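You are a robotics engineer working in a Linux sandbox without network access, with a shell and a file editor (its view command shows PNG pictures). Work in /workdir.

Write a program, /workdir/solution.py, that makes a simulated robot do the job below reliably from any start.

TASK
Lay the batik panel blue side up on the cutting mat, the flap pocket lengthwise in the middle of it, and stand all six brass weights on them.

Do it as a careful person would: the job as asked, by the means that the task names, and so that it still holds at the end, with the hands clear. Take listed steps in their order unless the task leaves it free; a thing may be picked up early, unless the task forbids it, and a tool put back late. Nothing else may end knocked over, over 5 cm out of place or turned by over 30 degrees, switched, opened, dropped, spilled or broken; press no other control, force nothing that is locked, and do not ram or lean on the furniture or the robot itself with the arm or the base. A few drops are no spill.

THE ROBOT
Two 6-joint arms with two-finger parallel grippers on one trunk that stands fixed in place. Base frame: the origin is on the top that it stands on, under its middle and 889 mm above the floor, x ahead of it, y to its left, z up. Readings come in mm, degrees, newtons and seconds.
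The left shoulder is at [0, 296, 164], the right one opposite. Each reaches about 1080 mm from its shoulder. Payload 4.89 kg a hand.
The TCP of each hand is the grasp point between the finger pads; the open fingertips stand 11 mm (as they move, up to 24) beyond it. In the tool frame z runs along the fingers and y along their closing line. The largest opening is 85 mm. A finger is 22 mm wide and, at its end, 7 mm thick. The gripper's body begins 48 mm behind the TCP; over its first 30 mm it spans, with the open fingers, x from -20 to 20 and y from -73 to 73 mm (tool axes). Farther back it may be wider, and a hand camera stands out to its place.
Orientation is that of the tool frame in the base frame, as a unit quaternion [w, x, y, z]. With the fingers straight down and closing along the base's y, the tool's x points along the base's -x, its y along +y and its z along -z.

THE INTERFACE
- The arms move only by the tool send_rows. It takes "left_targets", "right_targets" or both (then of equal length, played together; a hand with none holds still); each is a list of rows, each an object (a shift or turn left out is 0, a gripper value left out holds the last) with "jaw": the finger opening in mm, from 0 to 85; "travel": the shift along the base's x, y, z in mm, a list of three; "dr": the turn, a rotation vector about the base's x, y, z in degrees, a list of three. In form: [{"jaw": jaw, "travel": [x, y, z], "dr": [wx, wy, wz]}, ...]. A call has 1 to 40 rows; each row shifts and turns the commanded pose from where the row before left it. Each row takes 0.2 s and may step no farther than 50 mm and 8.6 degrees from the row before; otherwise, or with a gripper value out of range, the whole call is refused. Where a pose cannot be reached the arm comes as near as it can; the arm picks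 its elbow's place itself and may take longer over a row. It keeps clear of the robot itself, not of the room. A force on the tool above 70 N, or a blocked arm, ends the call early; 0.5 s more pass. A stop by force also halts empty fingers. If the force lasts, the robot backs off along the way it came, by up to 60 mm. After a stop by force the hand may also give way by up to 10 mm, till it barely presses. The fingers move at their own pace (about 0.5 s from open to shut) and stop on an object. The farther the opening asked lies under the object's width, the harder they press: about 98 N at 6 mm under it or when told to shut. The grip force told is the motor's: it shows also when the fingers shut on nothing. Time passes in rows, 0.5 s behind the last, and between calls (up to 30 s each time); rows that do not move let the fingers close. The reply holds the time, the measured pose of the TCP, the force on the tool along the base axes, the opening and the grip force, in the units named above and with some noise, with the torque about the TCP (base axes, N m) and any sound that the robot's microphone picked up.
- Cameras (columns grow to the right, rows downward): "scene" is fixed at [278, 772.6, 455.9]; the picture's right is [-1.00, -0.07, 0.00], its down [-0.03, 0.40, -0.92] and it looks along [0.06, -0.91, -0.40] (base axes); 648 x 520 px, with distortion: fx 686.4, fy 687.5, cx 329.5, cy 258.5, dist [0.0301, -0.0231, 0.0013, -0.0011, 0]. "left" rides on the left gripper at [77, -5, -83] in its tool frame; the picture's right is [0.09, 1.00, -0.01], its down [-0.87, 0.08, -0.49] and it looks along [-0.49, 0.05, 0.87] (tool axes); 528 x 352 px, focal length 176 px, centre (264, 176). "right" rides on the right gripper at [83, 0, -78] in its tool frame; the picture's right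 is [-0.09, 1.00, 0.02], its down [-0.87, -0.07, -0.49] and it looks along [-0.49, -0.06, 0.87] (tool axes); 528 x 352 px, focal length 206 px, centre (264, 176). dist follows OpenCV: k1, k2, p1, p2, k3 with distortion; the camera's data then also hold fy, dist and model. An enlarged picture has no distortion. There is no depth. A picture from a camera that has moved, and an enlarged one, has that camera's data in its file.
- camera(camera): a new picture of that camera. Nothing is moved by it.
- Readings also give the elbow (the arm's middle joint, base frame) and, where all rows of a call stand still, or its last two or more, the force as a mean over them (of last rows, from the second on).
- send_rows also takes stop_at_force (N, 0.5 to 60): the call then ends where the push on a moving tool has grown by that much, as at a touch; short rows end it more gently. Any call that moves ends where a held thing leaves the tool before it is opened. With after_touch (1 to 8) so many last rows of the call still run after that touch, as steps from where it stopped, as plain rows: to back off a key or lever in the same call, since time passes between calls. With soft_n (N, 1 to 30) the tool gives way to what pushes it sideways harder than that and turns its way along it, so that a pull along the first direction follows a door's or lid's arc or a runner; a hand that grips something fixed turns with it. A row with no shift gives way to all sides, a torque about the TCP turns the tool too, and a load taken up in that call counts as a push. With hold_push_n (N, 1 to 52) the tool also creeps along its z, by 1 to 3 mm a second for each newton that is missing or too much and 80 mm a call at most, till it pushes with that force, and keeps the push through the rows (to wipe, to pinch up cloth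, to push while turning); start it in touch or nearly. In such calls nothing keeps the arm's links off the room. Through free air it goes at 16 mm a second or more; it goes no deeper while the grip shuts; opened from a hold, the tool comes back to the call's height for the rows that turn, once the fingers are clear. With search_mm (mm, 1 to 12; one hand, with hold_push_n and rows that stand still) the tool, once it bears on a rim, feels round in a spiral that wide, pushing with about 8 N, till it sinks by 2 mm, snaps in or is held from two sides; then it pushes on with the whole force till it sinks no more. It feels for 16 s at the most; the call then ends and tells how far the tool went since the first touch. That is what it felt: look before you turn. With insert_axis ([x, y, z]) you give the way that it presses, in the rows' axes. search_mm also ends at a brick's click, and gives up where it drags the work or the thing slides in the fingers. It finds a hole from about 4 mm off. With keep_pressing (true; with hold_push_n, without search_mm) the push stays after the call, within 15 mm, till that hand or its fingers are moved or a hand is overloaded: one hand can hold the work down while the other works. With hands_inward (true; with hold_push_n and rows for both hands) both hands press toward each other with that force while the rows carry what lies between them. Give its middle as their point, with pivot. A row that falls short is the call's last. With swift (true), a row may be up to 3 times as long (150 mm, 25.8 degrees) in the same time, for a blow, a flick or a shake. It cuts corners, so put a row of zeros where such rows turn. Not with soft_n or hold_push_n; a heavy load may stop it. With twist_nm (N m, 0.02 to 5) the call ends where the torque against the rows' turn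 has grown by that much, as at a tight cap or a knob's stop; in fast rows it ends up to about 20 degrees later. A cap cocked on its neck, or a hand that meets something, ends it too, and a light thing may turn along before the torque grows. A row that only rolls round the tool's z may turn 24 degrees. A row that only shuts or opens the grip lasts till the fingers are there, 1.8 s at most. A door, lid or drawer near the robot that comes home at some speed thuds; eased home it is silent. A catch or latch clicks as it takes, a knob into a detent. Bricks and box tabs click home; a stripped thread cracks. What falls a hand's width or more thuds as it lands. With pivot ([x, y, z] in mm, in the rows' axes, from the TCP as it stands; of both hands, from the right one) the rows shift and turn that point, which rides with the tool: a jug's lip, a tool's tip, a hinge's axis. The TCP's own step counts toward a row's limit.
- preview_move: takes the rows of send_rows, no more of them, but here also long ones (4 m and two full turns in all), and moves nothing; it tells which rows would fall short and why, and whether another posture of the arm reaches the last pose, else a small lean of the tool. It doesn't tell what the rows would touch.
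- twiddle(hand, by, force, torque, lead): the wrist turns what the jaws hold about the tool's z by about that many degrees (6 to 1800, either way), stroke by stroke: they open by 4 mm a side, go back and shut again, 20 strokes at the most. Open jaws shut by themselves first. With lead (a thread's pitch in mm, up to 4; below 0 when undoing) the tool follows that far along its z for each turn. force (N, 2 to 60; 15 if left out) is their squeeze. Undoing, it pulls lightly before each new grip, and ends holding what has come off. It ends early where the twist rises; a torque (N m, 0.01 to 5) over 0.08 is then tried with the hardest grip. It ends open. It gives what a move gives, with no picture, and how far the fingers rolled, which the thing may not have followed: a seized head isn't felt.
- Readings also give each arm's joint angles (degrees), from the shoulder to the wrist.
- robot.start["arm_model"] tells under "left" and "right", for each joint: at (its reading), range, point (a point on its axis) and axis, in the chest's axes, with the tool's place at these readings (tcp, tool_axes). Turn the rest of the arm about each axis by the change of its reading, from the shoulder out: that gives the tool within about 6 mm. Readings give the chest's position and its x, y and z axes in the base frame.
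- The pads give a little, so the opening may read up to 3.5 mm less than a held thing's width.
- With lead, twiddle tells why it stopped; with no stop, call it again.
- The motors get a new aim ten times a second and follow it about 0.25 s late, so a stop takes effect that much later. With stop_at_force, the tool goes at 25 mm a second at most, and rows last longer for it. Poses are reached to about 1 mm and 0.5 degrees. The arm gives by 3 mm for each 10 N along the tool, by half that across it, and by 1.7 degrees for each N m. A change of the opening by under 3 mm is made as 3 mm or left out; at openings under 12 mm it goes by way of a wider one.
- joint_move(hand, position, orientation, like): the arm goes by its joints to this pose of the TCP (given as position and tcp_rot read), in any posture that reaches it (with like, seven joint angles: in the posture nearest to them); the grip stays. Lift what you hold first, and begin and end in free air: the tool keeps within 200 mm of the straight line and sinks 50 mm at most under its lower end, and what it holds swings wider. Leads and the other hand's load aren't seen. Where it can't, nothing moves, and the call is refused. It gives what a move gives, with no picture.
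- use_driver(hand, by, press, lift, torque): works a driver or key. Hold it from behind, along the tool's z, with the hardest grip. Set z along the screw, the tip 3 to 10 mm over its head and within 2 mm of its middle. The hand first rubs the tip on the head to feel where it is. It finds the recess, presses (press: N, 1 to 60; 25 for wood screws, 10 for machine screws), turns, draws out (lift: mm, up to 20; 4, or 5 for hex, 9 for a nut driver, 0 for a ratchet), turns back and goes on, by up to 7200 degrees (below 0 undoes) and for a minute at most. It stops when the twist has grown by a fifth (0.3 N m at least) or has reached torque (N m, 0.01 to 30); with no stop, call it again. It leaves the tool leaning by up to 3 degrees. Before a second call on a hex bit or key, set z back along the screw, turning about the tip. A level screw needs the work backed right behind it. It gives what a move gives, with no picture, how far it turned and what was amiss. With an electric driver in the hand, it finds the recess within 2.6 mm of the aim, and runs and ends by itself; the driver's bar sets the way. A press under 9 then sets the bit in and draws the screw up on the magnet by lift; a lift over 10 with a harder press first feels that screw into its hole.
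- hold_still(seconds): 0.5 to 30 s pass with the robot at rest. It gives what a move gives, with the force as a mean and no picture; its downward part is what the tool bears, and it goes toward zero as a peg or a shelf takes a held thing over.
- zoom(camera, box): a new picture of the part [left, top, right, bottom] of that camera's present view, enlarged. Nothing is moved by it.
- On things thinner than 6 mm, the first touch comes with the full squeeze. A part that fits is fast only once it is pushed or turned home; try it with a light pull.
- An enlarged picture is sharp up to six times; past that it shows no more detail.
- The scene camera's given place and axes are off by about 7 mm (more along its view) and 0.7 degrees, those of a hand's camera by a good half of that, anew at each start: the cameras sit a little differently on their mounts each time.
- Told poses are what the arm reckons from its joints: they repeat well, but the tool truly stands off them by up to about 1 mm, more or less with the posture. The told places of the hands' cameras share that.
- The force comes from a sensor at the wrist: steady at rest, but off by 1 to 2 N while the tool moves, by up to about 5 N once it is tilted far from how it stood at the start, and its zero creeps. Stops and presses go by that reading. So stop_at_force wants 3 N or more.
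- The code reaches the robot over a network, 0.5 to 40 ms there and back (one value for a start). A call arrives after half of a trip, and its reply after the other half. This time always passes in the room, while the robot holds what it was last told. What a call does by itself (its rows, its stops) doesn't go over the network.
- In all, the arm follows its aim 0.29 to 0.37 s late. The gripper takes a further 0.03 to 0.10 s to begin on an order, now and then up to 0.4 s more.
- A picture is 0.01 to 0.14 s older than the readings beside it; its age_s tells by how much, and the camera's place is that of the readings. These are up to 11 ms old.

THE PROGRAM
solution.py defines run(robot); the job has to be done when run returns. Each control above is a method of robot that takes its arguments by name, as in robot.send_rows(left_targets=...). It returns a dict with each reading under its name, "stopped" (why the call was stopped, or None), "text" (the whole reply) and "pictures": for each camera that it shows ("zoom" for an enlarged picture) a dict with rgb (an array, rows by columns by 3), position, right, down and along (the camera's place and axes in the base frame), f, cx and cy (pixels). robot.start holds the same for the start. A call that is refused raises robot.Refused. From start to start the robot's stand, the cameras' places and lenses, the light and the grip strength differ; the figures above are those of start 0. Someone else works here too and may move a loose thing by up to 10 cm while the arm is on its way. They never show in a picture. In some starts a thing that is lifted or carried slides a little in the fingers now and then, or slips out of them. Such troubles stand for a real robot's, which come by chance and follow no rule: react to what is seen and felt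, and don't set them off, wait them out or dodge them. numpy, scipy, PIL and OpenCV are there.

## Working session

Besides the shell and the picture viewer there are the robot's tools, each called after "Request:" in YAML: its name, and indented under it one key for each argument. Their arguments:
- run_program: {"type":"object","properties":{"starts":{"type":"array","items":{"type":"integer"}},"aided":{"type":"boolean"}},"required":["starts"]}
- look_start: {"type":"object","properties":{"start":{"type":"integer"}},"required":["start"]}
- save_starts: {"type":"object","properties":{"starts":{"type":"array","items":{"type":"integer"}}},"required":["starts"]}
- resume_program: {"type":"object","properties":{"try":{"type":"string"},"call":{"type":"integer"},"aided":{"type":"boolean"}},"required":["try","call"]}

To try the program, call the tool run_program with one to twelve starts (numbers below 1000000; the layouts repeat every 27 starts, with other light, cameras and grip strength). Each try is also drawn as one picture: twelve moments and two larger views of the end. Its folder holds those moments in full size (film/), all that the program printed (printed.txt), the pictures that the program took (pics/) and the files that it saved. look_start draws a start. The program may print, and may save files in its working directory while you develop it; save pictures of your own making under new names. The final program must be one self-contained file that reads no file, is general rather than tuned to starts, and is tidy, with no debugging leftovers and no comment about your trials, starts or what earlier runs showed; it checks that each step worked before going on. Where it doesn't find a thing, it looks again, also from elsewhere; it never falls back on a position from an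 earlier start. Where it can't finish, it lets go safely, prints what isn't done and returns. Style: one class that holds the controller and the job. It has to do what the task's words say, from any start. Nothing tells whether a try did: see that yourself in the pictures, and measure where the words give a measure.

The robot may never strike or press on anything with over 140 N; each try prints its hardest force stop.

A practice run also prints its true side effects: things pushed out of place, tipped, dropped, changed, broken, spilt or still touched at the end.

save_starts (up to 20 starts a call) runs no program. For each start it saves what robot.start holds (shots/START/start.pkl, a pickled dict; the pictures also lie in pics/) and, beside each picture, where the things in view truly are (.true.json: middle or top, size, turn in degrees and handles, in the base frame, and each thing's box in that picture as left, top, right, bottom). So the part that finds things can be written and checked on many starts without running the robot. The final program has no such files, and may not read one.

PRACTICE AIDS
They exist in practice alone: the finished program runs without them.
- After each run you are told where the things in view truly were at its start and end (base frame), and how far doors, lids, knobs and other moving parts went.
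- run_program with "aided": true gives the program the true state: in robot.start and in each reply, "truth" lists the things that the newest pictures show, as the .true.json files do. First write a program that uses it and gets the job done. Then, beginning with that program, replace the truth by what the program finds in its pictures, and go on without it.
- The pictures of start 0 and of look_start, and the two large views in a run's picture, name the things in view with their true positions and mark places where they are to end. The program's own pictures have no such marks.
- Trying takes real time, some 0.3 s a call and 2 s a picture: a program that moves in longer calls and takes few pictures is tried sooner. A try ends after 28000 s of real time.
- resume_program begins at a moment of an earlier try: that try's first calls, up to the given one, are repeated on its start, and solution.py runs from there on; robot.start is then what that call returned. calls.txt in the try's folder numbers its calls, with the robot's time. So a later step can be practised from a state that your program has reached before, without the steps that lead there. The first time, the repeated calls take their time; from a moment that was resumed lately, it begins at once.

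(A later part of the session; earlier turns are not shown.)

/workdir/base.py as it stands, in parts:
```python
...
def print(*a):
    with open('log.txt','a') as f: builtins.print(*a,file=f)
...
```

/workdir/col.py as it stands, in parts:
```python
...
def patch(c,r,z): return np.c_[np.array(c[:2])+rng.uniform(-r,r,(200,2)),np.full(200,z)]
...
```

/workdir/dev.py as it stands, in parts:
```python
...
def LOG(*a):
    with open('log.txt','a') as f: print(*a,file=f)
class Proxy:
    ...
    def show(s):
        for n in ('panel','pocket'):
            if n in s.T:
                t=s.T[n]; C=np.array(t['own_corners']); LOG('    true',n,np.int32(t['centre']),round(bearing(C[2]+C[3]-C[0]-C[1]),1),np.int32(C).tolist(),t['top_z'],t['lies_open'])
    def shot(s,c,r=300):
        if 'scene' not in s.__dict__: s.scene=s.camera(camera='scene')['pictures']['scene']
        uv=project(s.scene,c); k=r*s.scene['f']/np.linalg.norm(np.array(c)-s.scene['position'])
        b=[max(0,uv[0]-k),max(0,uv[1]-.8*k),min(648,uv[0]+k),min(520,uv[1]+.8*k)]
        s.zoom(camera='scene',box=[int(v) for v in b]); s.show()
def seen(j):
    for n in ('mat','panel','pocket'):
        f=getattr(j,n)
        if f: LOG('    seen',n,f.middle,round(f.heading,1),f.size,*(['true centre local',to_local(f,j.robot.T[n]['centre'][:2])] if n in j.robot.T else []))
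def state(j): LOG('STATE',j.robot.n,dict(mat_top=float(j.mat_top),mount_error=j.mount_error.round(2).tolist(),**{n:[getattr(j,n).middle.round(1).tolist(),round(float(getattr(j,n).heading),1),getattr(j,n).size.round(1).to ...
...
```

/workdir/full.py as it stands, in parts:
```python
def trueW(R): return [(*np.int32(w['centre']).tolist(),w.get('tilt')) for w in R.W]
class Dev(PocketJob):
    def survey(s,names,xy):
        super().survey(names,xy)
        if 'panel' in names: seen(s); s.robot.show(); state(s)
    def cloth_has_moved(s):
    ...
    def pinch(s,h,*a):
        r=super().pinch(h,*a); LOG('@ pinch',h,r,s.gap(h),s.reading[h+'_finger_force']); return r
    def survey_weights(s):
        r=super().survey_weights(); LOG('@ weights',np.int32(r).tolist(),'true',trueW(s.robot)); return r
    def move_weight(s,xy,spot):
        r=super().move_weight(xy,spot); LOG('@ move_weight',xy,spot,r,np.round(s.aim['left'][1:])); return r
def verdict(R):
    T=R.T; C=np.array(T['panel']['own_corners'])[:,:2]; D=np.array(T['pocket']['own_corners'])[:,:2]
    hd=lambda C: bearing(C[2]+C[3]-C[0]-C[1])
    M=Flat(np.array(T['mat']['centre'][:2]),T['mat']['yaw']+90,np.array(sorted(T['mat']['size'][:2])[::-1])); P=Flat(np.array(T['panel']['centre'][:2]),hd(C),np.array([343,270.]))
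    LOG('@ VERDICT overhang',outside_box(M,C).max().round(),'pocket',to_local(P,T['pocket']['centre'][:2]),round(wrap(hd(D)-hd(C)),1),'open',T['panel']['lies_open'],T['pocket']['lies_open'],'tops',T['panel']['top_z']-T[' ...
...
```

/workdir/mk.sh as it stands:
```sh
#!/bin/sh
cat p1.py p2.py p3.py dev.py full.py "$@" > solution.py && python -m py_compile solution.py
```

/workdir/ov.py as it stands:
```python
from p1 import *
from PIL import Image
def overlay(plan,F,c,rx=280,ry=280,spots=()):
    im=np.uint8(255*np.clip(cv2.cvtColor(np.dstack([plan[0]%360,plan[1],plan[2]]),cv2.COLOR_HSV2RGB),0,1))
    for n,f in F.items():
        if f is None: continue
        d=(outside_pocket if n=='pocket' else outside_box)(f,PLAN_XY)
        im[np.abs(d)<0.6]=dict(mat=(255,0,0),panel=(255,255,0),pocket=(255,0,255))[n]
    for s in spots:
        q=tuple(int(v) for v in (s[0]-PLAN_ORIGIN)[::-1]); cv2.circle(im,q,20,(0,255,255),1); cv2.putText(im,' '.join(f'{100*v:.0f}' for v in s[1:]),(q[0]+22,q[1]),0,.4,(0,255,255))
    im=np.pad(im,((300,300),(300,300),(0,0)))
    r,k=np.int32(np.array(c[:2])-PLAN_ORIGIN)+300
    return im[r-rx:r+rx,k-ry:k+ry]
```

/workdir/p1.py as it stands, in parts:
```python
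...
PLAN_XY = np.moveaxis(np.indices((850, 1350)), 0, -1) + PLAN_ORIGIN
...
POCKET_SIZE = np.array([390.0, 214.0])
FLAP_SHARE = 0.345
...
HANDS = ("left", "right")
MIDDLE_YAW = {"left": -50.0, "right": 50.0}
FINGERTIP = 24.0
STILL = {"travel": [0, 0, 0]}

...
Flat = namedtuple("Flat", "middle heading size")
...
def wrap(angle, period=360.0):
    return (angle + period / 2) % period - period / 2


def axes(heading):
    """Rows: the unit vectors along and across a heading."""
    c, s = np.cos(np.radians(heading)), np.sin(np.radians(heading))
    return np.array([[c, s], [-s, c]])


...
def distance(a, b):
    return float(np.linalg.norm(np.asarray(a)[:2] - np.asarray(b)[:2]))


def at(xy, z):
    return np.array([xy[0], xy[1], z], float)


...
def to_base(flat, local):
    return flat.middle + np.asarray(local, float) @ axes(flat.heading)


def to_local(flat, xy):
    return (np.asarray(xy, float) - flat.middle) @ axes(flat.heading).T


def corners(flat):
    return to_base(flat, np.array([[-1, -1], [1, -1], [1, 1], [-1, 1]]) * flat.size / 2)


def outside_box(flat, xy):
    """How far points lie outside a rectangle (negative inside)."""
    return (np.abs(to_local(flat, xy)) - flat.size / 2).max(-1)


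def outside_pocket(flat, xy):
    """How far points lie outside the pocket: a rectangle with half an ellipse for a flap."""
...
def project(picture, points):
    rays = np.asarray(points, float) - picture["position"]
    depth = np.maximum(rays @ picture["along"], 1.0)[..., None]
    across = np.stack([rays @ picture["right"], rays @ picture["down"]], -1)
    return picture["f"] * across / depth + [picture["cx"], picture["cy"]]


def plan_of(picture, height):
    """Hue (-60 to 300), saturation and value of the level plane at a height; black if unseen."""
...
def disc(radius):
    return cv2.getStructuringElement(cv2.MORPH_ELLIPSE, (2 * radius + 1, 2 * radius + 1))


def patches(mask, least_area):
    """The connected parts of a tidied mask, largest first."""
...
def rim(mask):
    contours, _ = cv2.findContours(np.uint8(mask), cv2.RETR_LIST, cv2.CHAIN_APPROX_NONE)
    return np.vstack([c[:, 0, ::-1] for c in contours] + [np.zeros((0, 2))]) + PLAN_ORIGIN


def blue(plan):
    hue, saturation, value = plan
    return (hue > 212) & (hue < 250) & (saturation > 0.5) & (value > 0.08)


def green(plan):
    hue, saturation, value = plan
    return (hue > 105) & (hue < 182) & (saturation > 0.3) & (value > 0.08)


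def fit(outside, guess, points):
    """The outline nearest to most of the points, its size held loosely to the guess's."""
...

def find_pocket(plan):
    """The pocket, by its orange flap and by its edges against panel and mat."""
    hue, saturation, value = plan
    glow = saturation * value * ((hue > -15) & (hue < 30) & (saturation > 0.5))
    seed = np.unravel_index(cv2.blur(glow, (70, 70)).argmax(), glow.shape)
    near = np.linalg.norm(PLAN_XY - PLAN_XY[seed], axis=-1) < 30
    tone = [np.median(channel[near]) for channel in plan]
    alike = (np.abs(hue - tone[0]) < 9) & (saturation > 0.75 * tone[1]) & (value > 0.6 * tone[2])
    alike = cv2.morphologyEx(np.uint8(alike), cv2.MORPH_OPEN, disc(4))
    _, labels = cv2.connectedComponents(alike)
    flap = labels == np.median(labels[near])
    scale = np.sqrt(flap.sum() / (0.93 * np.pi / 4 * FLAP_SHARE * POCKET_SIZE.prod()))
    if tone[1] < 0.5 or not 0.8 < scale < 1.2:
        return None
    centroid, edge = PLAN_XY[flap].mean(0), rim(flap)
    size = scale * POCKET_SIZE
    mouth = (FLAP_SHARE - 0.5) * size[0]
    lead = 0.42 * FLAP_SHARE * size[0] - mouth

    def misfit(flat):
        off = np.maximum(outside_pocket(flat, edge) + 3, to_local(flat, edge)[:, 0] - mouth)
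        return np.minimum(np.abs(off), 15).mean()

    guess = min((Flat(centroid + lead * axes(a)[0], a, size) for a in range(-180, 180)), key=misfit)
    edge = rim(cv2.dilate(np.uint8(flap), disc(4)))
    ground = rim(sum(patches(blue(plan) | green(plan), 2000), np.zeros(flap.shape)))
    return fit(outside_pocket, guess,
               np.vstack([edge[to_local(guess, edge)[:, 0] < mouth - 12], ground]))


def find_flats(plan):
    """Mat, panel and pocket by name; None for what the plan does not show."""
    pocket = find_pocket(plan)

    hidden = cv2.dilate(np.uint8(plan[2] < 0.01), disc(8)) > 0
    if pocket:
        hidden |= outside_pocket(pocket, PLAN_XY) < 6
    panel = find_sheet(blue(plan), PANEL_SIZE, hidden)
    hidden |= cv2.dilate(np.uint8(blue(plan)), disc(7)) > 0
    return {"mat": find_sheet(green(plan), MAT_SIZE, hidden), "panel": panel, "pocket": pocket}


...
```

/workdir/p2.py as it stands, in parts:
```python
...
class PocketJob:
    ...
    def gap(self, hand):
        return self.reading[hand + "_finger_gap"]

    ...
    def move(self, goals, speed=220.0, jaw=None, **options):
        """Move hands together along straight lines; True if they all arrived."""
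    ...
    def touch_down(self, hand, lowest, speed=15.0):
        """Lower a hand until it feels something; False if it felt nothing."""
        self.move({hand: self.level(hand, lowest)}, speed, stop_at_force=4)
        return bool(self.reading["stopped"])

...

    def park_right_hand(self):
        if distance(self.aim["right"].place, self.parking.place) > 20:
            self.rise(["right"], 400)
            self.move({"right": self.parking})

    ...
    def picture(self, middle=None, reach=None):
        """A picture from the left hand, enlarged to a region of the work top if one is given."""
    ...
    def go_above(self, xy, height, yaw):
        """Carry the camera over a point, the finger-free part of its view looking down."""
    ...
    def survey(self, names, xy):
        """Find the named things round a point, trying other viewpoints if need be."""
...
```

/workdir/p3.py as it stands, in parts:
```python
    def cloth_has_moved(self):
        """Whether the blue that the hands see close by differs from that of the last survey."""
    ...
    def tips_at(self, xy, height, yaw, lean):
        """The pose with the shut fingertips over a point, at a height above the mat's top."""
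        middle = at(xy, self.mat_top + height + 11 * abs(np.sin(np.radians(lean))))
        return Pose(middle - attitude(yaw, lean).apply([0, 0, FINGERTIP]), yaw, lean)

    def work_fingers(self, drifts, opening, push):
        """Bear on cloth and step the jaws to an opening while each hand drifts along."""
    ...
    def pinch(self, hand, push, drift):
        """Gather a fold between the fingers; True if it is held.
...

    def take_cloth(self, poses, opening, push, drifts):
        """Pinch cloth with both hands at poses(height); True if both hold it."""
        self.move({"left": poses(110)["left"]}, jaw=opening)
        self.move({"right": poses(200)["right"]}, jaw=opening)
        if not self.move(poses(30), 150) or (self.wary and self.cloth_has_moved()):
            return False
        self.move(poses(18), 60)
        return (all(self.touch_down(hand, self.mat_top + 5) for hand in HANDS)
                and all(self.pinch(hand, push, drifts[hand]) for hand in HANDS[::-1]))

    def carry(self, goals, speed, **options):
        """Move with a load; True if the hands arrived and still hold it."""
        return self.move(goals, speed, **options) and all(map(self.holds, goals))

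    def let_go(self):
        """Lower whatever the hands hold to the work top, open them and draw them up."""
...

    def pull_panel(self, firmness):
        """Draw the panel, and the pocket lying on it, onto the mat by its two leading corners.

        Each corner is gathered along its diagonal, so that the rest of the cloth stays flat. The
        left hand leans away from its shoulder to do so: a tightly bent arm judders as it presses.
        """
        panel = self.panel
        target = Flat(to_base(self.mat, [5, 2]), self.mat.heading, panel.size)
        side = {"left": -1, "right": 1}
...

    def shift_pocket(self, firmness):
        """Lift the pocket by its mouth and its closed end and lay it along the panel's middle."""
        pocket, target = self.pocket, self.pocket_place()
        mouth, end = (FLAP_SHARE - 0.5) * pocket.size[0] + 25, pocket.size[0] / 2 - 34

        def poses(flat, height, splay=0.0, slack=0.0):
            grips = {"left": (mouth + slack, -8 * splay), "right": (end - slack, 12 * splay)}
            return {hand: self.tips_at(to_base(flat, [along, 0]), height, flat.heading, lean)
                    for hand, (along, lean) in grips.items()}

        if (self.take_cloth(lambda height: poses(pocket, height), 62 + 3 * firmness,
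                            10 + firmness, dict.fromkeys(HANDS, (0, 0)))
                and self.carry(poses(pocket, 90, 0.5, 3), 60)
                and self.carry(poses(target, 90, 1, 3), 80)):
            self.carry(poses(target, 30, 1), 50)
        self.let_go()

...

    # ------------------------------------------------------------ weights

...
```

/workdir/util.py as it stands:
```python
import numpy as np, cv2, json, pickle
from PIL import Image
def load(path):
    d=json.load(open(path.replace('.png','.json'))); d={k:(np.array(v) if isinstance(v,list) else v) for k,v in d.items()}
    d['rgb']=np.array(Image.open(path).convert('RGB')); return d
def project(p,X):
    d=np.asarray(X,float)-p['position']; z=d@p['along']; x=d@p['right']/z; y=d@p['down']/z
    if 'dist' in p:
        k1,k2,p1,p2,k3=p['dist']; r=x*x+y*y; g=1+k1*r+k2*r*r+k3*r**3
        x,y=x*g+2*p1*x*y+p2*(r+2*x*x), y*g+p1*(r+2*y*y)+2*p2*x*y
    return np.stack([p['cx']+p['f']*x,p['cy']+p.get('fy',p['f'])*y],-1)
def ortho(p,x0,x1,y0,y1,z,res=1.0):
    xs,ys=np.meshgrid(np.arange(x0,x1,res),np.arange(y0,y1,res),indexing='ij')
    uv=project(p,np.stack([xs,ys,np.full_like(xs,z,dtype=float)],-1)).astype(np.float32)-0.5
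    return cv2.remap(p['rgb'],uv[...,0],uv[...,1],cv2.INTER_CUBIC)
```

View /workdir/m0.png

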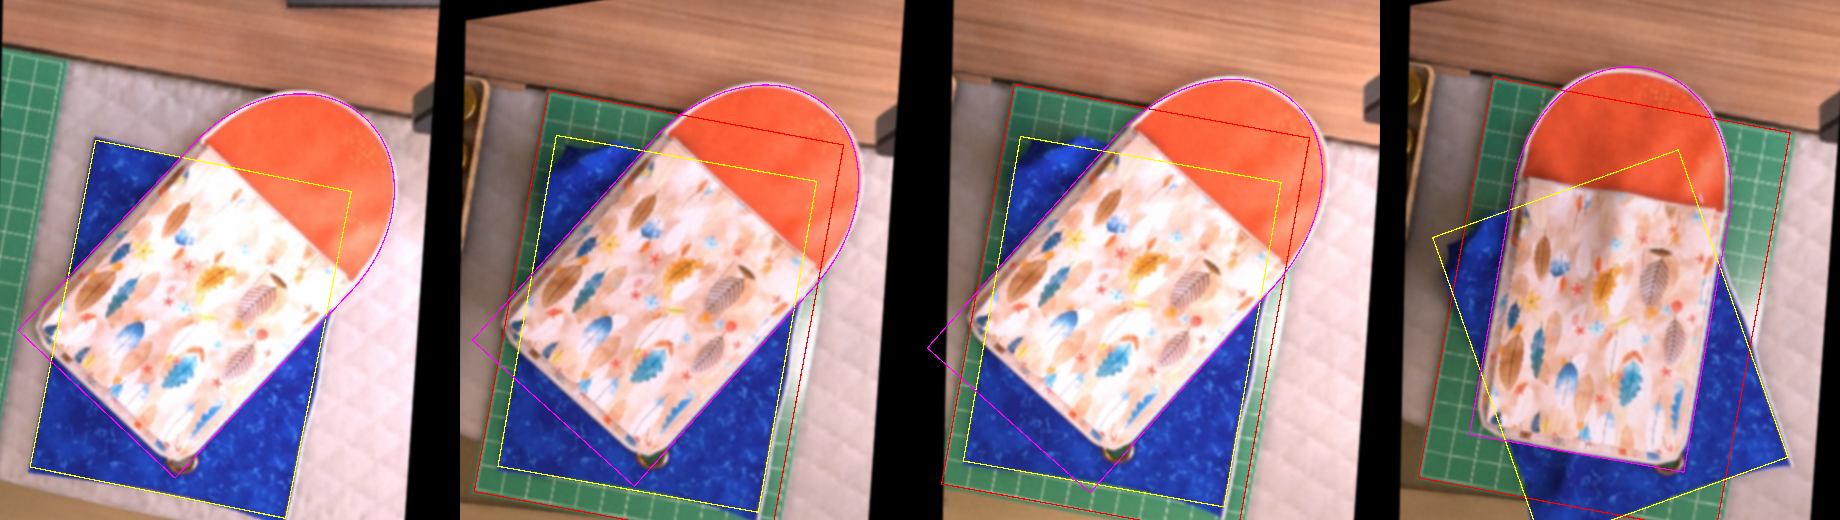

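```bash
cd /workdir && cat > t1.py <<'EOF'
from ov import *
from util import load
ims=[]
for f in ('029','064','067'):
    plan=plan_of(load(f'runs/019_start9/pics/{f}_zoom.png'),-3.3)
    hue, saturation, value = plan
    glow = saturation * value * ((hue > -15) & (hue < 30) & (saturation > 0.5))
    seed = np.unravel_index(cv2.blur(glow, (70, 70)).argmax(), glow.shape)
    near = np.linalg.norm(PLAN_XY - PLAN_XY[seed], axis=-1) < 30
    tone = [np.median(channel[near]) for channel in plan]
    alike = (np.abs(hue - tone[0]) < 9) & (saturation > 0.75 * tone[1]) & (value > 0.6 * tone[2])
    print(tone,[np.median(c[60:110,600:700]) for c in plan])
    ims.append(np.uint8(255*np.dstack([alike,green(plan),blue(plan)]))[50:650,seed[1]-300:seed[1]+200])
Image.fromarray(np.hstack(ims)).save('m0.png')
EOF
python t1.py; cat tp.py | head -50
```

```text
[np.float32(12.908829), np.float32(0.7359416), np.float32(0.9977997)] [np.float32(0.0), np.float32(0.0), np.float32(0.0)]
[np.float32(11.7361145), np.float32(0.7717009), np.float32(0.99623173)] [np.float32(18.538177), np.float32(0.45448005), np.float32(0.6844528)]
[np.float32(12.64563), np.float32(0.7560598), np.float32(0.9974524)] [np.float32(18.551098), np.float32(0.45392862), np.float32(0.75172466)]
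from p1 import *
import pickle,glob,time
np.set_printoptions(precision=1,suppress=True,linewidth=200)
for d in sorted(glob.glob('runs/007*')):
    for t in 'a':
        p,q,T,W=pickle.load(open(f'{d}/{t}.pkl','rb')); z=T['mat']['foot_top_z'][0]
        t0=time.time(); F=find_flats(plan_of(q,z+3)); out=[]
        for n,f in F.items():
            if f is None: continue
            if n=='mat': c,h=T[n]['centre'][:2],T[n]['yaw']+90
            else:
                C=np.array(T[n]['own_corners'])[:,:2]; h=bearing(C[2]+C[3]-C[0]-C[1]); c=T[n]['centre'][:2]
            out+=[n,to_local(f,c),round(f.heading-h,1),f.size]
        print(d[9:],t,*out,round(time.time()-t0,1))
    for t in 'abcd':
        p,q,T,W=pickle.load(open(f'{d}/{t}.pkl','rb')); W=np.array([w['centre'][:2] for w in W])
        D=brass_discs(q,z+4); good=[x for x in D if min(distance(x[0],w) for w in W)<20]; bad=[x for x in D if min(distance(x[0],w) for w in W)>=20]
        e=np.array([min((x[0]-w for w in W),key=np.linalg.norm) for x in good])
        print('   W',t,len(good),*((e.mean(0),e.std(0),np.int32(np.min([x[1:] for x in good],0)*100)) if good else ()),'bad',[(x[0].tolist(),[int(100*v) for v in x[1:]]) for x in bad[:1]])
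```

View /workdir/m0.png

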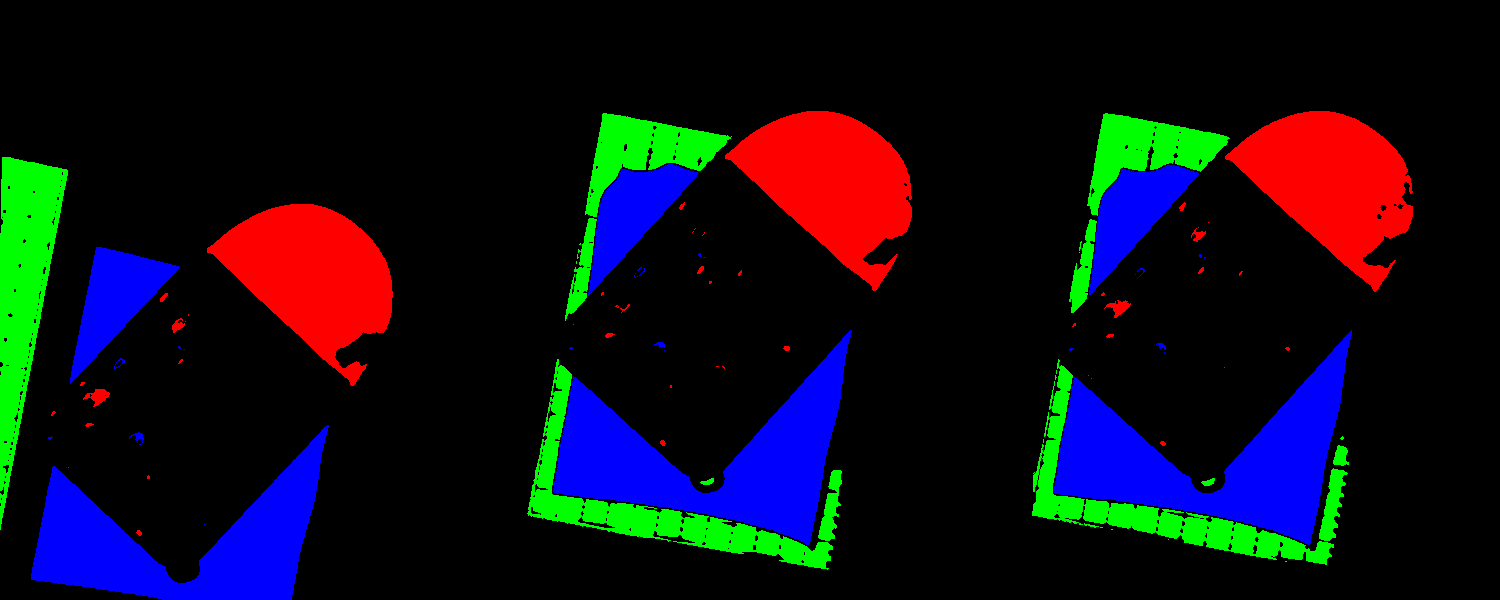

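```bash
cd /workdir && python - <<'EOF'
s=open('p1.py').read()
a=s.index('def find_pocket'); b=s.index('def find_flats')
s=s[:a]+'''def find_flap(plan):
    """The mask of the most glowing orange patch."""
    hue, saturation, value = plan
    orange = (hue > -15) & (hue < 30) & (saturation > 0.5)
    seed = np.unravel_index(cv2.blur(saturation * value * orange, (70, 70)).argmax(), hue.shape)
    near = np.linalg.norm(PLAN_XY - PLAN_XY[seed], axis=-1) < 30
    tone = [np.median(channel[near]) for channel in plan]
    alike = (np.abs(hue - tone[0]) < 9) & (saturation > 0.75 * tone[1]) & (value > 0.6 * tone[2])
    alike = cv2.morphologyEx(np.uint8(alike & orange), cv2.MORPH_OPEN, disc(4))
    _, labels = cv2.connectedComponents(alike)
    return (labels == np.median(labels[near])) & (labels > 0)


def find_pocket(plan):
    """The pocket, by its flap and by its edges against panel and mat."""
    flap = find_flap(plan)
    if not 0.6 < flap.sum() / (np.pi / 4 * FLAP_SHARE * POCKET_SIZE.prod()) < 1.4:
        return None
    centroid, edge = PLAN_XY[flap].mean(0), rim(cv2.dilate(np.uint8(flap), disc(4)))
    ground = sum(patches(blue(plan) | green(plan), 2000), np.zeros(flap.shape)) > 0
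    bare = PLAN_XY[::8, ::8][ground[::8, ::8]]
    mouth = (FLAP_SHARE - 0.5) * POCKET_SIZE[0]
    lead = 0.42 * FLAP_SHARE * POCKET_SIZE[0] - mouth

    def trespass(flat):
        """The share of an outline in which panel or mat is seen."""
        return 8 * 8 * np.sum(outside_pocket(flat, bare) < -8) / POCKET_SIZE.prod()

    def misfit(flat):
        off = np.maximum(outside_pocket(flat, edge), to_local(flat, edge)[:, 0] - mouth - 4)
        return np.minimum(np.abs(off), 15).mean() + 40 * trespass(flat)

    pocket = min((Flat(centroid + lead * axes(heading)[0], heading, POCKET_SIZE)
                  for heading in range(-180, 180)), key=misfit)
    points = np.vstack([edge[to_local(pocket, edge)[:, 0] < mouth - 12], rim(ground)])
    for _ in range(2):
        pocket = pocket and fit(outside_pocket, pocket._replace(size=POCKET_SIZE), points)
    return pocket if pocket and trespass(pocket) < 0.04 else None


'''+s[b:]
s=s.replace('''    pocket = find_pocket(plan)

    hidden''','''    pocket = find_pocket(plan)
    hidden''')
open('p1.py','w').write(s)
EOF
cat > t1.py <<'EOF'
import glob,sys,time
from ov import *
from util import load
np.set_printoptions(precision=1,suppress=True)
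for f in sorted(glob.glob('runs/0[01][89]_start*/pics/*zoom.png')+glob.glob('runs/010_start*/pics/*zoom.png')+glob.glob('runs/007_start*/pics/*zoom.png')):
    p=load(f)
    if p['along'][2]>-0.9 or p['position'][2]<350 or ('019_start9' in f and int(f[-12:-9])>110): continue
    plan=plan_of(p,0); t=time.time(); P=find_pocket(plan); fl=find_flap(plan); ar=fl.sum()/(np.pi / 4 * FLAP_SHARE * POCKET_SIZE.prod())
    if P: L=to_local(P,PLAN_XY[fl]); print(f[5:-9].replace('/pics',''),round(P.heading),np.int32(P.size),round(ar,2),L.mean(0),np.percentile(L[:,0],99.5).round(),end=' | ')
    elif ar>0.6: print(f[5:-9],'NONE',round(ar,2),end=' | ')
EOF
python t1.py; python - <<'EOF'
import glob
from ov import *
from util import load
ims=[]
for s in (7,6,11,9):
    z=sorted(glob.glob(f'/workdir/runs/019_start{s}/pics/*zoom.png')); plan=plan_of(load(z[6]),0); F=find_flats(plan)
    ims.append(overlay(plan,F,F['panel'].middle,260,200))
Image.fromarray(np.hstack(ims)).save('/workdir/m0.png')
EOF
```

```text
007_start10/004 -43 [392 216] 0.92 [-119.3   -0. ] -65.0 | 007_start28/004 -31 [391 217] 0.89 [-120.6   -0.2] -68.0 | 007_start31/004 -34 [387 215] 0.87 [-119.4   -0. ] -67.0 | 007_start33/004 -32 [392 216] 0.89 [-120.6   -0.2] -68.0 | 007_start38/004 -25 [379 209] 0.84 [-116.4   -0. ] -65.0 | 007_start7/004 -38 [392 216] 0.87 [-120.8   -1.2] -67.0 | 009_start38/029 -25 [378 209] 0.82 [-116.5    0.2] -66.0 | 009_start38/057 -26 [380 210] 0.82 [-117.7    0.6] -67.0 | 009_start6/029 -32 [387 214] 0.86 [-119.5    0.2] -67.0 | 009_start6/057 -31 [389 216] 0.87 [-120.3    0.3] -68.0 | 009_start7/029 -38 [393 217] 0.9 [-121.     0.3] -68.0 | 009_start7/057 -37 [394 220] 0.89 [-122.4    0.2] -70.0 | 009_start8/029 -36 [390 215] 0.89 [-119.3   -0. ] -66.0 | 009_start8/057 -36 [392 217] 0.87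 [-122.     3.6] -67.0 | 010_start2/029 -34 [387 215] 0.87 [-119.5    0.2] -67.0 | 010_start2/062 -35 [389 217] 0.87 [-120.7   -0.2] -68.0 | 010_start2/094 -7 [392 216] 0.89 [-119.6   -0.1] -67.0 | 010_start6/029 -32 [387 214] 0.86 [-119.5    0.2] -67.0 | 010_start6/064 -63 [386 218] 0.84 [-121.3   -0.3] -70.0 | 010_start6/086 -38 [392 215] 0.88 [-120.6    0.3] -68.0 | 010_start8/029 -36 [390 215] 0.89 [-119.3   -0.1] -66.0 | 010_start8/062 -34 [392 217] 0.86 [-122.1    3.8] -67.0 | 010_start8/094 -3 [396 217] 0.91 [-119.4    0. ] -66.0 | 010_start9/029 -43 [385 214] 0.78 [-122.    -7.3] -68.0 | 010_start9/063 -73 [385 218] 0.82 [-121.5   -0. ] -71.0 | 010_start9/086 -48 [389 215] 0.87 [-119.8    1.1] -68.0 | 019_start11/029 -25 [387 213] 0.88 [-118.3    0.1] -66.0 | 019_start11/064 -23 [388 215] 0.87 [-119.8   -0. ] -68.0 | 019_start11/067 -23 [388 215] 0.88 [-119.6   -0. ] -67.0 | 019_start11/098 7 [393 213] 0.89 [-117.9   -0.3] -65.0 | 019_start11/101 7 [394 213] 0.89 [-118.     0.6] -64.0 | 019_start11/107 7 [394 213] 0.85 [-116.8    1.1] -65.0 | 019_start11/202 7 [392 213] 0.82 [-117.2   -1.8] -66.0 | 019_start11/205 7 [391 213] 0.8 [-116.    -1.7] -66.0 | 019_start6/029 -32 [387 214] 0.86 [-119.5    0.3] -67.0 | 019_start6/064 -30 [388 216] 0.87 [-120.3    0.2] -68.0 | 019_start6/067 -30 [389 216] 0.87 [-120.3    0.3] -68.0 | 019_start6/097 3 [394 215] 0.89 [-118.1    0.4] -65.0 | 019_start6/100 3 [394 215] 0.89 [-117.9    0. ] -65.0 | 019_start6/106 3 [396 215] 0.89 [-117.2   -0. ] -65.0 | 019_start6/201 2 [393 215] 0.87 [-119.    -0.2] -66.0 | 019_start6/204 2 [392 215] 0.87 [-118.8   -0.2] -66.0 | 019_start7/029 -38 [393 217] 0.9 [-121.     0.3] -68.0 | 019_start7/064 -36 [394 220] 0.89 [-122.4    0.1] -70.0 | 019_start7/068 -36 [395 220] 0.9 [-122.3    0.2] -70.0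 | 019_start7/099 -5 [402 218] 0.91 [-119.6    0.1] -66.0 | 019_start7/102 -5 [401 218] 0.92 [-119.6    0.2] -66.0 | 019_start7/108 -5 [403 219] 0.92 [-120.7    0.2] -67.0 | 019_start7/207 -5 [401 218] 0.9 [-121.1   -1.6] -68.0 | 019_start7/211 -5 [400 218] 0.9 [-120.6   -1.6] -67.0 | 019_start9/029 -43 [385 214] 0.78 [-122.    -7.4] -68.0 | 019_start9/064 -42 [386 216] 0.8 [-121.3   -3.7] -70.0 | 019_start9/067 -42 [386 216] 0.79 [-121.2   -4.4] -70.0 | 019_start9/097 -10 [389 216] 0.84 [-120.9   -0.8] -70.0 | 019_start9/100 -10 [389 216] 0.83 [-121.1   -2.5] -70.0 | 
```

View /workdir/m0.png

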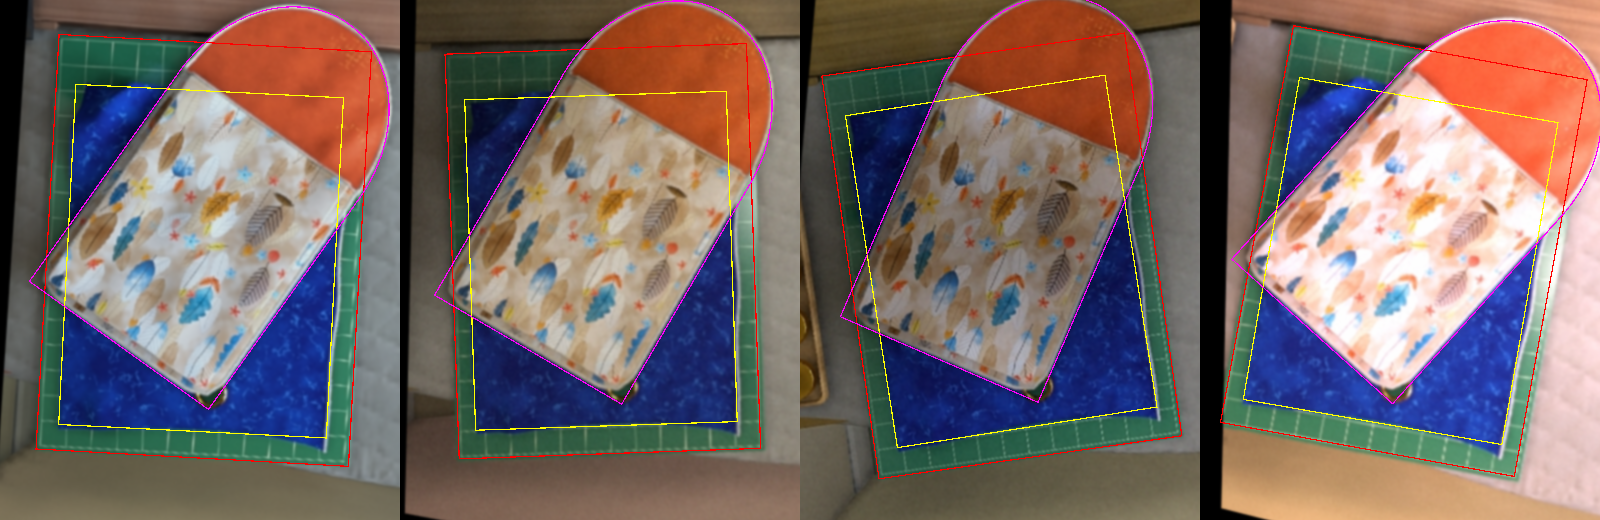

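```bash
cd /workdir && python - <<'EOF'
s=open('p2.py').read()
s=s.replace('''    def park_right_hand(self):
        if distance(self.aim["right"].place, self.parking.place) > 20:
''','''    def make_way(self, pose, **options):
        """Bring the left hand as near to a pose as leaves the right arm room to pass."""
        x, y, z = pose.place
        self.move({"left": pose._replace(place=np.array([x, max(y, 0.0), z]))}, **options)

    def park_right_hand(self):
        if distance(self.aim["right"].place, self.parking.place) > 20:
            self.make_way(self.aim["left"])
''')
open('p2.py','w').write(s)
s=open('p3.py').read()
a=s.index('    def take_cloth('); b=s.index('    def carry(')
s=s[:a]+'''    def touch_cloth(self, poses, opening):
        """Set both open hands on cloth, going down through poses(height); True if they touch."""
        self.make_way(poses(120)["left"], jaw=opening)
        self.move({"right": poses(200)["right"]}, jaw=opening)
        return (self.move(poses(120)) and self.move(poses(30), 150)
                and not (self.wary and self.cloth_has_moved())
                and self.move(poses(18), 60)
                and all(self.touch_down(hand, self.mat_top + 5) for hand in HANDS))

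'''+s[b:]
a=s.index('    def pull_panel('); b=s.index('    # ------------------------------------------------------------ weights')
s=s[:a]+'''    def panel_place(self):
        return Flat(self.mat.middle, self.mat.heading, self.panel.size)

    def pocket_place(self):
        """Where the pocket is to lie: its bulk, not its thin flap, marks its middle."""
        return Flat(to_base(self.panel, [-0.075 * self.pocket.size[0], 0]), self.panel.heading,
                    self.pocket.size)

    def pull_panel(self, firmness):
        """Draw the panel, and the pocket lying on it, onto the mat by its two leading corners.

        Each corner is gathered along its diagonal, so that the rest of the cloth stays flat. Near
        its shoulder the left hand leans away from it: a tightly bent arm judders as it presses.
        """
        panel, target = self.panel, self.panel_place()
        side, inset = {"left": -1, "right": 1}, {"left": (23, 36), "right": (28, 30)}
        lean = np.interp(distance(corners(panel)[0], LEFT_ARM_BASE), (400, 500), (20, 0))

        def inward(flat, hand, length):
            return length * axes(flat.heading + 90 + 45 * side[hand])[0]

        def poses(flat, height, gathered, left_lean=0.0):
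            return {hand: self.tips_at(
                to_base(flat, (flat.size / 2 - inset[hand]) * [side[hand], -1])
                + inward(flat, hand, gathered + 3 * firmness),
                height, flat.heading + 45 * side[hand], left_lean * (hand == "left"))
                for hand in HANDS}

        if (self.touch_cloth(lambda height: poses(panel, height, 0, lean), 45) and
                all(self.pinch(hand, 8 + firmness, inward(panel, hand, 20)) for hand in HANDS[::-1])):
            start = self.aim["left"].place
            beyond = target._replace(middle=to_base(target, [0, -8]))
            arrived = (self.carry(poses(panel, 30, 22, 0.4 * lean), 50)
                       and self.carry(poses(beyond, 30, 22), 90)
                       and self.move(poses(target, 7, 21), 50))
            self.panel = panel._replace(middle=panel.middle + (self.aim["left"].place - start)[:2])
            if arrived:
                self.move(poses(target, 7, 7), 50, jaw=36)
                for hand in HANDS:
                    self.touch_down(hand, self.mat_top + 10)
                self.work_fingers({hand: inward(target, hand, -18) for hand in HANDS}, 60, 4)
        self.let_go()

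    def pocket_poses(self, flat, height, splay=0.0, slack=0.0):
        """The left hand at the pocket's mouth and the right one at its closed end."""
        grips = {"left": ((FLAP_SHARE - 0.5) * flat.size[0] + 25 + slack, -8 * splay),
                 "right": (flat.size[0] / 2 - 34 - slack, 12 * splay)}
        return {hand: self.tips_at(to_base(flat, [along, 0]), height, flat.heading, lean)
                for hand, (along, lean) in grips.items()}

    def can_slide(self):
        spots = [pose.place[:2] for pose in self.pocket_poses(self.pocket, 0).values()]
        return all(outside_box(flat, spots).max() < -20 for flat in (self.mat, self.panel))

    def slide_panel(self, firmness):
        """Bear on the pocket and slide it and the panel under it over the smooth mat."""
        pocket, target = self.pocket, self.panel_place()
        slid = Flat(to_base(target, to_local(self.panel, pocket.middle)),
                    pocket.heading + target.heading - self.panel.heading, pocket.size)
        if self.touch_cloth(lambda height: self.pocket_poses(pocket, height, self.splay()), 45):
            self.move({hand: pose._replace(place=at(pose.place, self.aim[hand].place[2]))
                       for hand, pose in self.pocket_poses(slid, 0, self.splay()).items()},
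                      40, hold_push_n=6 + 2 * firmness)
        self.let_go()

    def splay(self):
        """How far the wrists have to lean apart, which grows as they come in line with the arms."""
        return np.interp(self.pocket.heading, (-20, 0), (0, 1))

    def shift_pocket(self, firmness):
        """Lift the pocket by its mouth and its closed end and lay it along the panel's middle."""
        pocket, target, splay = self.pocket, self.pocket_place(), self.splay()
        if (self.touch_cloth(lambda height: self.pocket_poses(pocket, height, splay),
                             62 + 3 * firmness)
                and all(self.pinch(hand, 10 + firmness, (0, 0)) for hand in HANDS[::-1])
                and self.carry(self.pocket_poses(pocket, 90, max(splay, 0.5), 3), 60)
                and self.carry(self.pocket_poses(target, 90, 1, 3), 80)):
            self.carry(self.pocket_poses(target, 30, 1), 50)
        self.let_go()

    def panel_on_mat(self, margin):
        return outside_box(self.mat, corners(self.panel)).max() < margin

    def pocket_centred(self, margin):
        place = self.pocket_place()
        return (distance(self.pocket.middle, place.middle) < 11 + margin
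                and abs(wrap(self.pocket.heading - place.heading)) < 4 + margin / 2)

    def lay_cloth(self):
        """Bring the panel onto the mat, then the pocket to its middle, looking after each move."""
        firmness = 0
        for attempt in range(10):
            before = self.panel, self.pocket
            self.survey(["mat"], self.mat.middle)
            self.survey(["panel", "pocket"], self.panel.middle + [-30, 15])
            self.wary = attempt == 0 or any(distance(old.middle, new.middle) > 6 for old, new
                                            in zip(before, (self.panel, self.pocket)))
            firmness = 0 if self.wary else min(firmness + 1, 3)
            if self.panel_on_mat(attempt - 4):
                if self.pocket_centred(attempt):
                    return
                self.shift_pocket(firmness)
            elif self.can_slide():
                self.slide_panel(firmness)
            else:
                self.pull_panel(firmness)
        raise RuntimeError("the cloth would not come to lie in its place")

'''+s[b:]
open('p3.py','w').write(s)
s=open('p1.py').read()
s=s.replace('''FINGERTIP = 24.0
''','''LEFT_ARM_BASE = (60.0, 420.0)
FINGERTIP = 24.0
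''')
open('p1.py','w').write(s)
s=open('full.py').read()
s=s.replace('''    def shift_pocket(s''','''    def slide_panel(s,f): LOG('@ slide_panel',f); return super().slide_panel(f)
    def shift_pocket(s''')
s=s.replace("if 'panel' in names: seen(s); s.robot.show(); state(s)","if 'panel' in names: seen(s); s.robot.show(); state(s); LOG('@ see',s.robot.n,'panel',to_local(s.mat,s.panel.middle),round(s.panel.heading-s.mat.heading,1),s.panel.size,'pocket',to_local(s.panel,s.pocket.middle),round(s.pocket.heading-s.panel.heading,1),s.pocket.size)")
s+='''def again(robot,S):
    R=Proxy(robot); R.start=dict(R.hold_still(seconds=0.5)); R.start['pictures']=R.camera(camera='left')['pictures']
    j=Dev(R); j.mat_top=S['mat_top']; j.mount_error=np.array(S['mount_error'])
    for n in ('mat','panel','pocket'): setattr(j,n,Flat(np.array(S[n][0]),S[n][1],np.array(S[n][2])))
    return R,j
def finish(R,j): j.go_above(j.mat.middle,420,-90); j.picture(j.mat.middle,(260,190)); verdict(R); R.shot(at(j.mat.middle,0),240)
'''
open('full.py','w').write(s)
EOF
python - <<'EOF'
import pickle,numpy as np
for k in (0,3,8):
    s=pickle.load(open(f'/workdir/shots/{k}/start.pkl','rb')); m=s['arm_model']['left']; print(str(m)[:420])
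EOF
S=$(grep STATE runs/019_start9/log.txt | sed -n 3p | cut -d' ' -f3-) && cat > e10.py <<EOF
S=$S
def run(robot):
    R,j=again(robot,S); j.lay_cloth(); finish(R,j)
EOF
./mk.sh e10.py; cat > rep.sh <<'EOF'
#!/bin/sh
for d in runs/$1_start*; do echo $d; grep -hE "^@|limit|out of reach|left the|sound|heard|blocked" $d/log.txt | grep -vE "moved\? False" | cut -c1-${2:-300}; done
EOF
chmod +x rep.sh
```

```text
{'at': [25.85, 24.14, 0.0, 72.09, 96.26, 90.03, 25.89], 'range': [[-170.0, 170.0], [-95.0, 112.0], [0.0, 0.0], [2.0, 164.0], [-66.0, 273.0], [-170.0, 170.0], [-175.0, 175.0]], 'point': [[60.0, 420.0, 0.0], [-0.2, 295.8, 0.0], [-0.2, 295.8, 0.0], [213.3, 337.9, 387.9], [564.1, 168.1, 345.4], [508.7, 53.8, 345.4], [598.8, 10.2, 245.4]], 'axis': [[0.0, 0.0, -1.0], [0.4359, 0.9, 0.0], [0.0, 0.0, 0.0], [0.4359, 0.9, 0.0],
{'at': [32.94, 26.28, 0.0, 63.46, 89.84, 89.98, 32.96], 'range': [[-170.0, 170.0], [-95.0, 112.0], [0.0, 0.0], [2.0, 164.0], [-66.0, 273.0], [-170.0, 170.0], [-175.0, 175.0]], 'point': [[60.0, 420.0, 0.0], [-15.0, 304.2, 0.0], [-15.0, 304.2, 0.0], [214.1, 311.8, 381.1], [543.1, 98.7, 382.9], [474.0, -7.9, 382.9], [558.1, -62.4, 283.1]], 'axis': [[0.0, 0.0, -1.0], [0.5437, 0.8393, 0.0], [0.0, 0.0, 0.0], [0.5437, 0.839
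{'at': [28.58, 20.95, 0.0, 66.11, 87.09, 90.01, 28.58], 'range': [[-170.0, 170.0], [-95.0, 112.0], [0.0, 0.0], [2.0, 164.0], [-66.0, 273.0], [-170.0, 170.0], [-175.0, 175.0]], 'point': [[60.0, 420.0, 0.0], [-6.0, 298.8, 0.0], [-6.0, 298.8, 0.0], [190.1, 341.2, 397.0], [533.8, 153.9, 417.1], [473.1, 42.4, 417.1], [561.0, -5.5, 317.1]], 'axis': [[0.0, 0.0, -1.0], [0.4784, 0.8781, 0.0], [0.0, 0.0, 0.0], [0.4784, 0.8781,
```

Request:
resume_program:
  try: "runs/019_start9"
  call: 80
  aided: true

```text
start 9: the program crashed; ended at 551 s after 248 calls; force stops 0; side effects: none; picture: runs/021_start9/film.png
truly, at the start (base frame, mm): batik panel middle [486.0, 229.0, -6.0], its own corners [[353.0, 395.0, -6.0], [290.0, 131.0, -6.0], [627.0, 65.0, -6.0], [685.0, 322.0, -6.0]], 100% lying open; flap pocket middle [439.0, 245.0, -2.0], its own corners [[367.0, 429.0, -6.0], [251.0, 303.0, -6.0], [473.0, 77.0, -4.0], [609.0, 222.0, -2.0]], 100% lying open; brass pattern weight middle [175.0, -287.0, 11.0], turned -104.0 degrees; brass pattern weight middle [227.0, -296.0, 11.0], turned -100.0 degrees; brass pattern weight middle [279.0, -305.0, 11.0], turned -100.0 degrees; brass pattern weight middle [332.0, -314.0, 11.0], turned -100.0 degrees; brass pattern weight middle [384.0, -323.0, 11.0], turned -100.0 degrees; brass pattern weight middle [436.0, -332.0, 11.0], turned -100.0 degrees; green cutting mat middle [388.0, -84.0, -5.0], turned -100.0 degrees; small spray bottle middle [307.0, -522.0, 105.0], turned -26.0 degrees; wooden weight tray middle [305.0, -310.0, -2.0], turned -100.0 degrees
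truly, at the end (base frame, mm): batik panel middle [446.0, -78.0, 1.0], its own corners [[243.0, -16.0, -2.0], [341.0, -246.0, -5.0], [649.0, -143.0, 14.0], [561.0, 103.0, -6.0]], 100% lying open; flap pocket middle [395.0, -90.0, 6.0], its own corners [[236.0, 26.0, -2.0], [206.0, -142.0, -2.0], [514.0, -211.0, -2.0], [550.0, -20.0, 2.0]], 100% lying open; brass pattern weight middle [175.0, -287.0, 11.0], turned -104.0 degrees; brass pattern weight middle [227.0, -296.0, 11.0], turned -100.0 degrees; brass pattern weight middle [279.0, -305.0, 11.0], turned -100.0 degrees; brass pattern weight middle [332.0, -314.0, 11.0], turned -100.0 degrees; brass pattern weight middle [384.0, -323.0, 11.0], turned -100.0 degrees; brass pattern weight middle [436.0, -332.0, 11.0], turned -100.0 degrees; green cutting mat middle [388.0, -84.0, -5.0], turned -100.0 degrees; wooden weight tray middle [305.0, -310.0, -2.0], turned -100.0 degrees
Traceback (most recent call last):
  File "solution.py", line 813, in run
    R,j=again(robot,S); j.lay_cloth(); finish(R,j)
                        ~~~~~~~~~~~^^
  File "solution.py", line 660, in lay_cloth
    raise RuntimeError("the cloth would not come to lie in its place")
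RuntimeError: the cloth would not come to lie in its place
```

```bash
cd /workdir; ./rep.sh 021
```

```text
runs/021_start9
@ see 8 panel [40.6 12.7] 30.1 [331.5 265.1] pocket [-81.8  29.4] -29.6 [396.3 220.5]
@ slide_panel 0
@ see 29 panel [5.1 0.2] 0.5 [323.1 266.9] pocket [-87.6  30.1] -30.5 [394.1 220.3]
@ shift_pocket 0
@ pinch right True 8.8 71.0
@ pinch left True 6.7 50.9
@ see 58 panel [65.9 18.7] 30.7 [318.8 262.9] pocket [-88.4  29.6] -29.7 [400.1 218.2]
@ slide_panel 0
@ see 79 panel [ 1.4 -0.4] 0.6 [321.2 265.3] pocket [-88.4  29.6] -30.6 [393.8 218.9]
@ shift_pocket 0
@ pinch right True 9.2 81.3
@ pinch left True 6.7 71.3
@ see 108 panel [64.6 17.3] 30.6 [319.2 262.7] pocket [-89.3  29.3] -30.0 [399.9 218.3]
@ slide_panel 0
@ see 129 panel [ 0.6 -0.9] 1.2 [320.5 264.9] pocket [-88.6  29.3] -30.8 [393.5 218.5]
@ shift_pocket 0
@ pinch right True 8.8 81.5
@ pinch left True 8.8 11.5
@ see 158 panel [62.1 19.9] 31.5 [322.1 262.3] pocket [-89.7  28.4] -30.2 [399.4 217.9]
@ slide_panel 0
@ see 179 panel [-1.  -0.5] 0.5 [321.9 264.6] pocket [-88.3  28.7] -31.2 [393.9 218.8]
@ shift_pocket 0
@ pinch right True 9.2 81.5
@ pinch left True 7.1 57.0
@ see 208 panel [61.3 19.2] 30.3 [320.3 262.1] pocket [-87.5  28. ] -30.6 [399.7 217.8]
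@ slide_panel 0
@ see 229 panel [ 0.6 -0.2] 0.0 [322.2 265.4] pocket [-86.6  28. ] -31.3 [393.1 218.7]
@ shift_pocket 0
@ pinch right True 8.8 81.6
@ pinch left True 8.8 10.4
```

```bash
cd /workdir && python - <<'EOF'
s=open('full.py').read()
s=s.replace("""LOG('@ pinch',h,r,s.gap(h),s.reading[h+'_finger_force']); return r""","""LOG('@ pinch',s.robot.n,h,r,s.gap(h),s.reading[h+'_finger_force'],*[(s.robot.T[n]['top_z']-round(s.mat_top),s.robot.T[n]['lies_open']) for n in ('panel','pocket') if n in s.robot.T]); return r""")
s=s.replace("""        super().survey(names,xy)
""","""        super().survey(names,xy); s.count=getattr(s,'count',0)+1
        if s.count>10: raise RuntimeError('dev limit')
""")
s=s.replace("""LOG('@ weights',np.int32(r).tolist(),'true',trueW(s.robot))""","""LOG('@ weights',s.robot.n,len(r),[round(min([distance(w,t) for t in trueW(s.robot)]+[999])) for w in r]); LOG(np.int32(r).tolist(),'true',trueW(s.robot))""")
s=s.replace("""LOG('@ move_weight',xy,spot,r""","""LOG('move_weight' if r else '@ move_weight',s.robot.n,xy,spot,r""")
open('full.py','w').write(s)
EOF
./mk.sh
```

```text
(no output)
```

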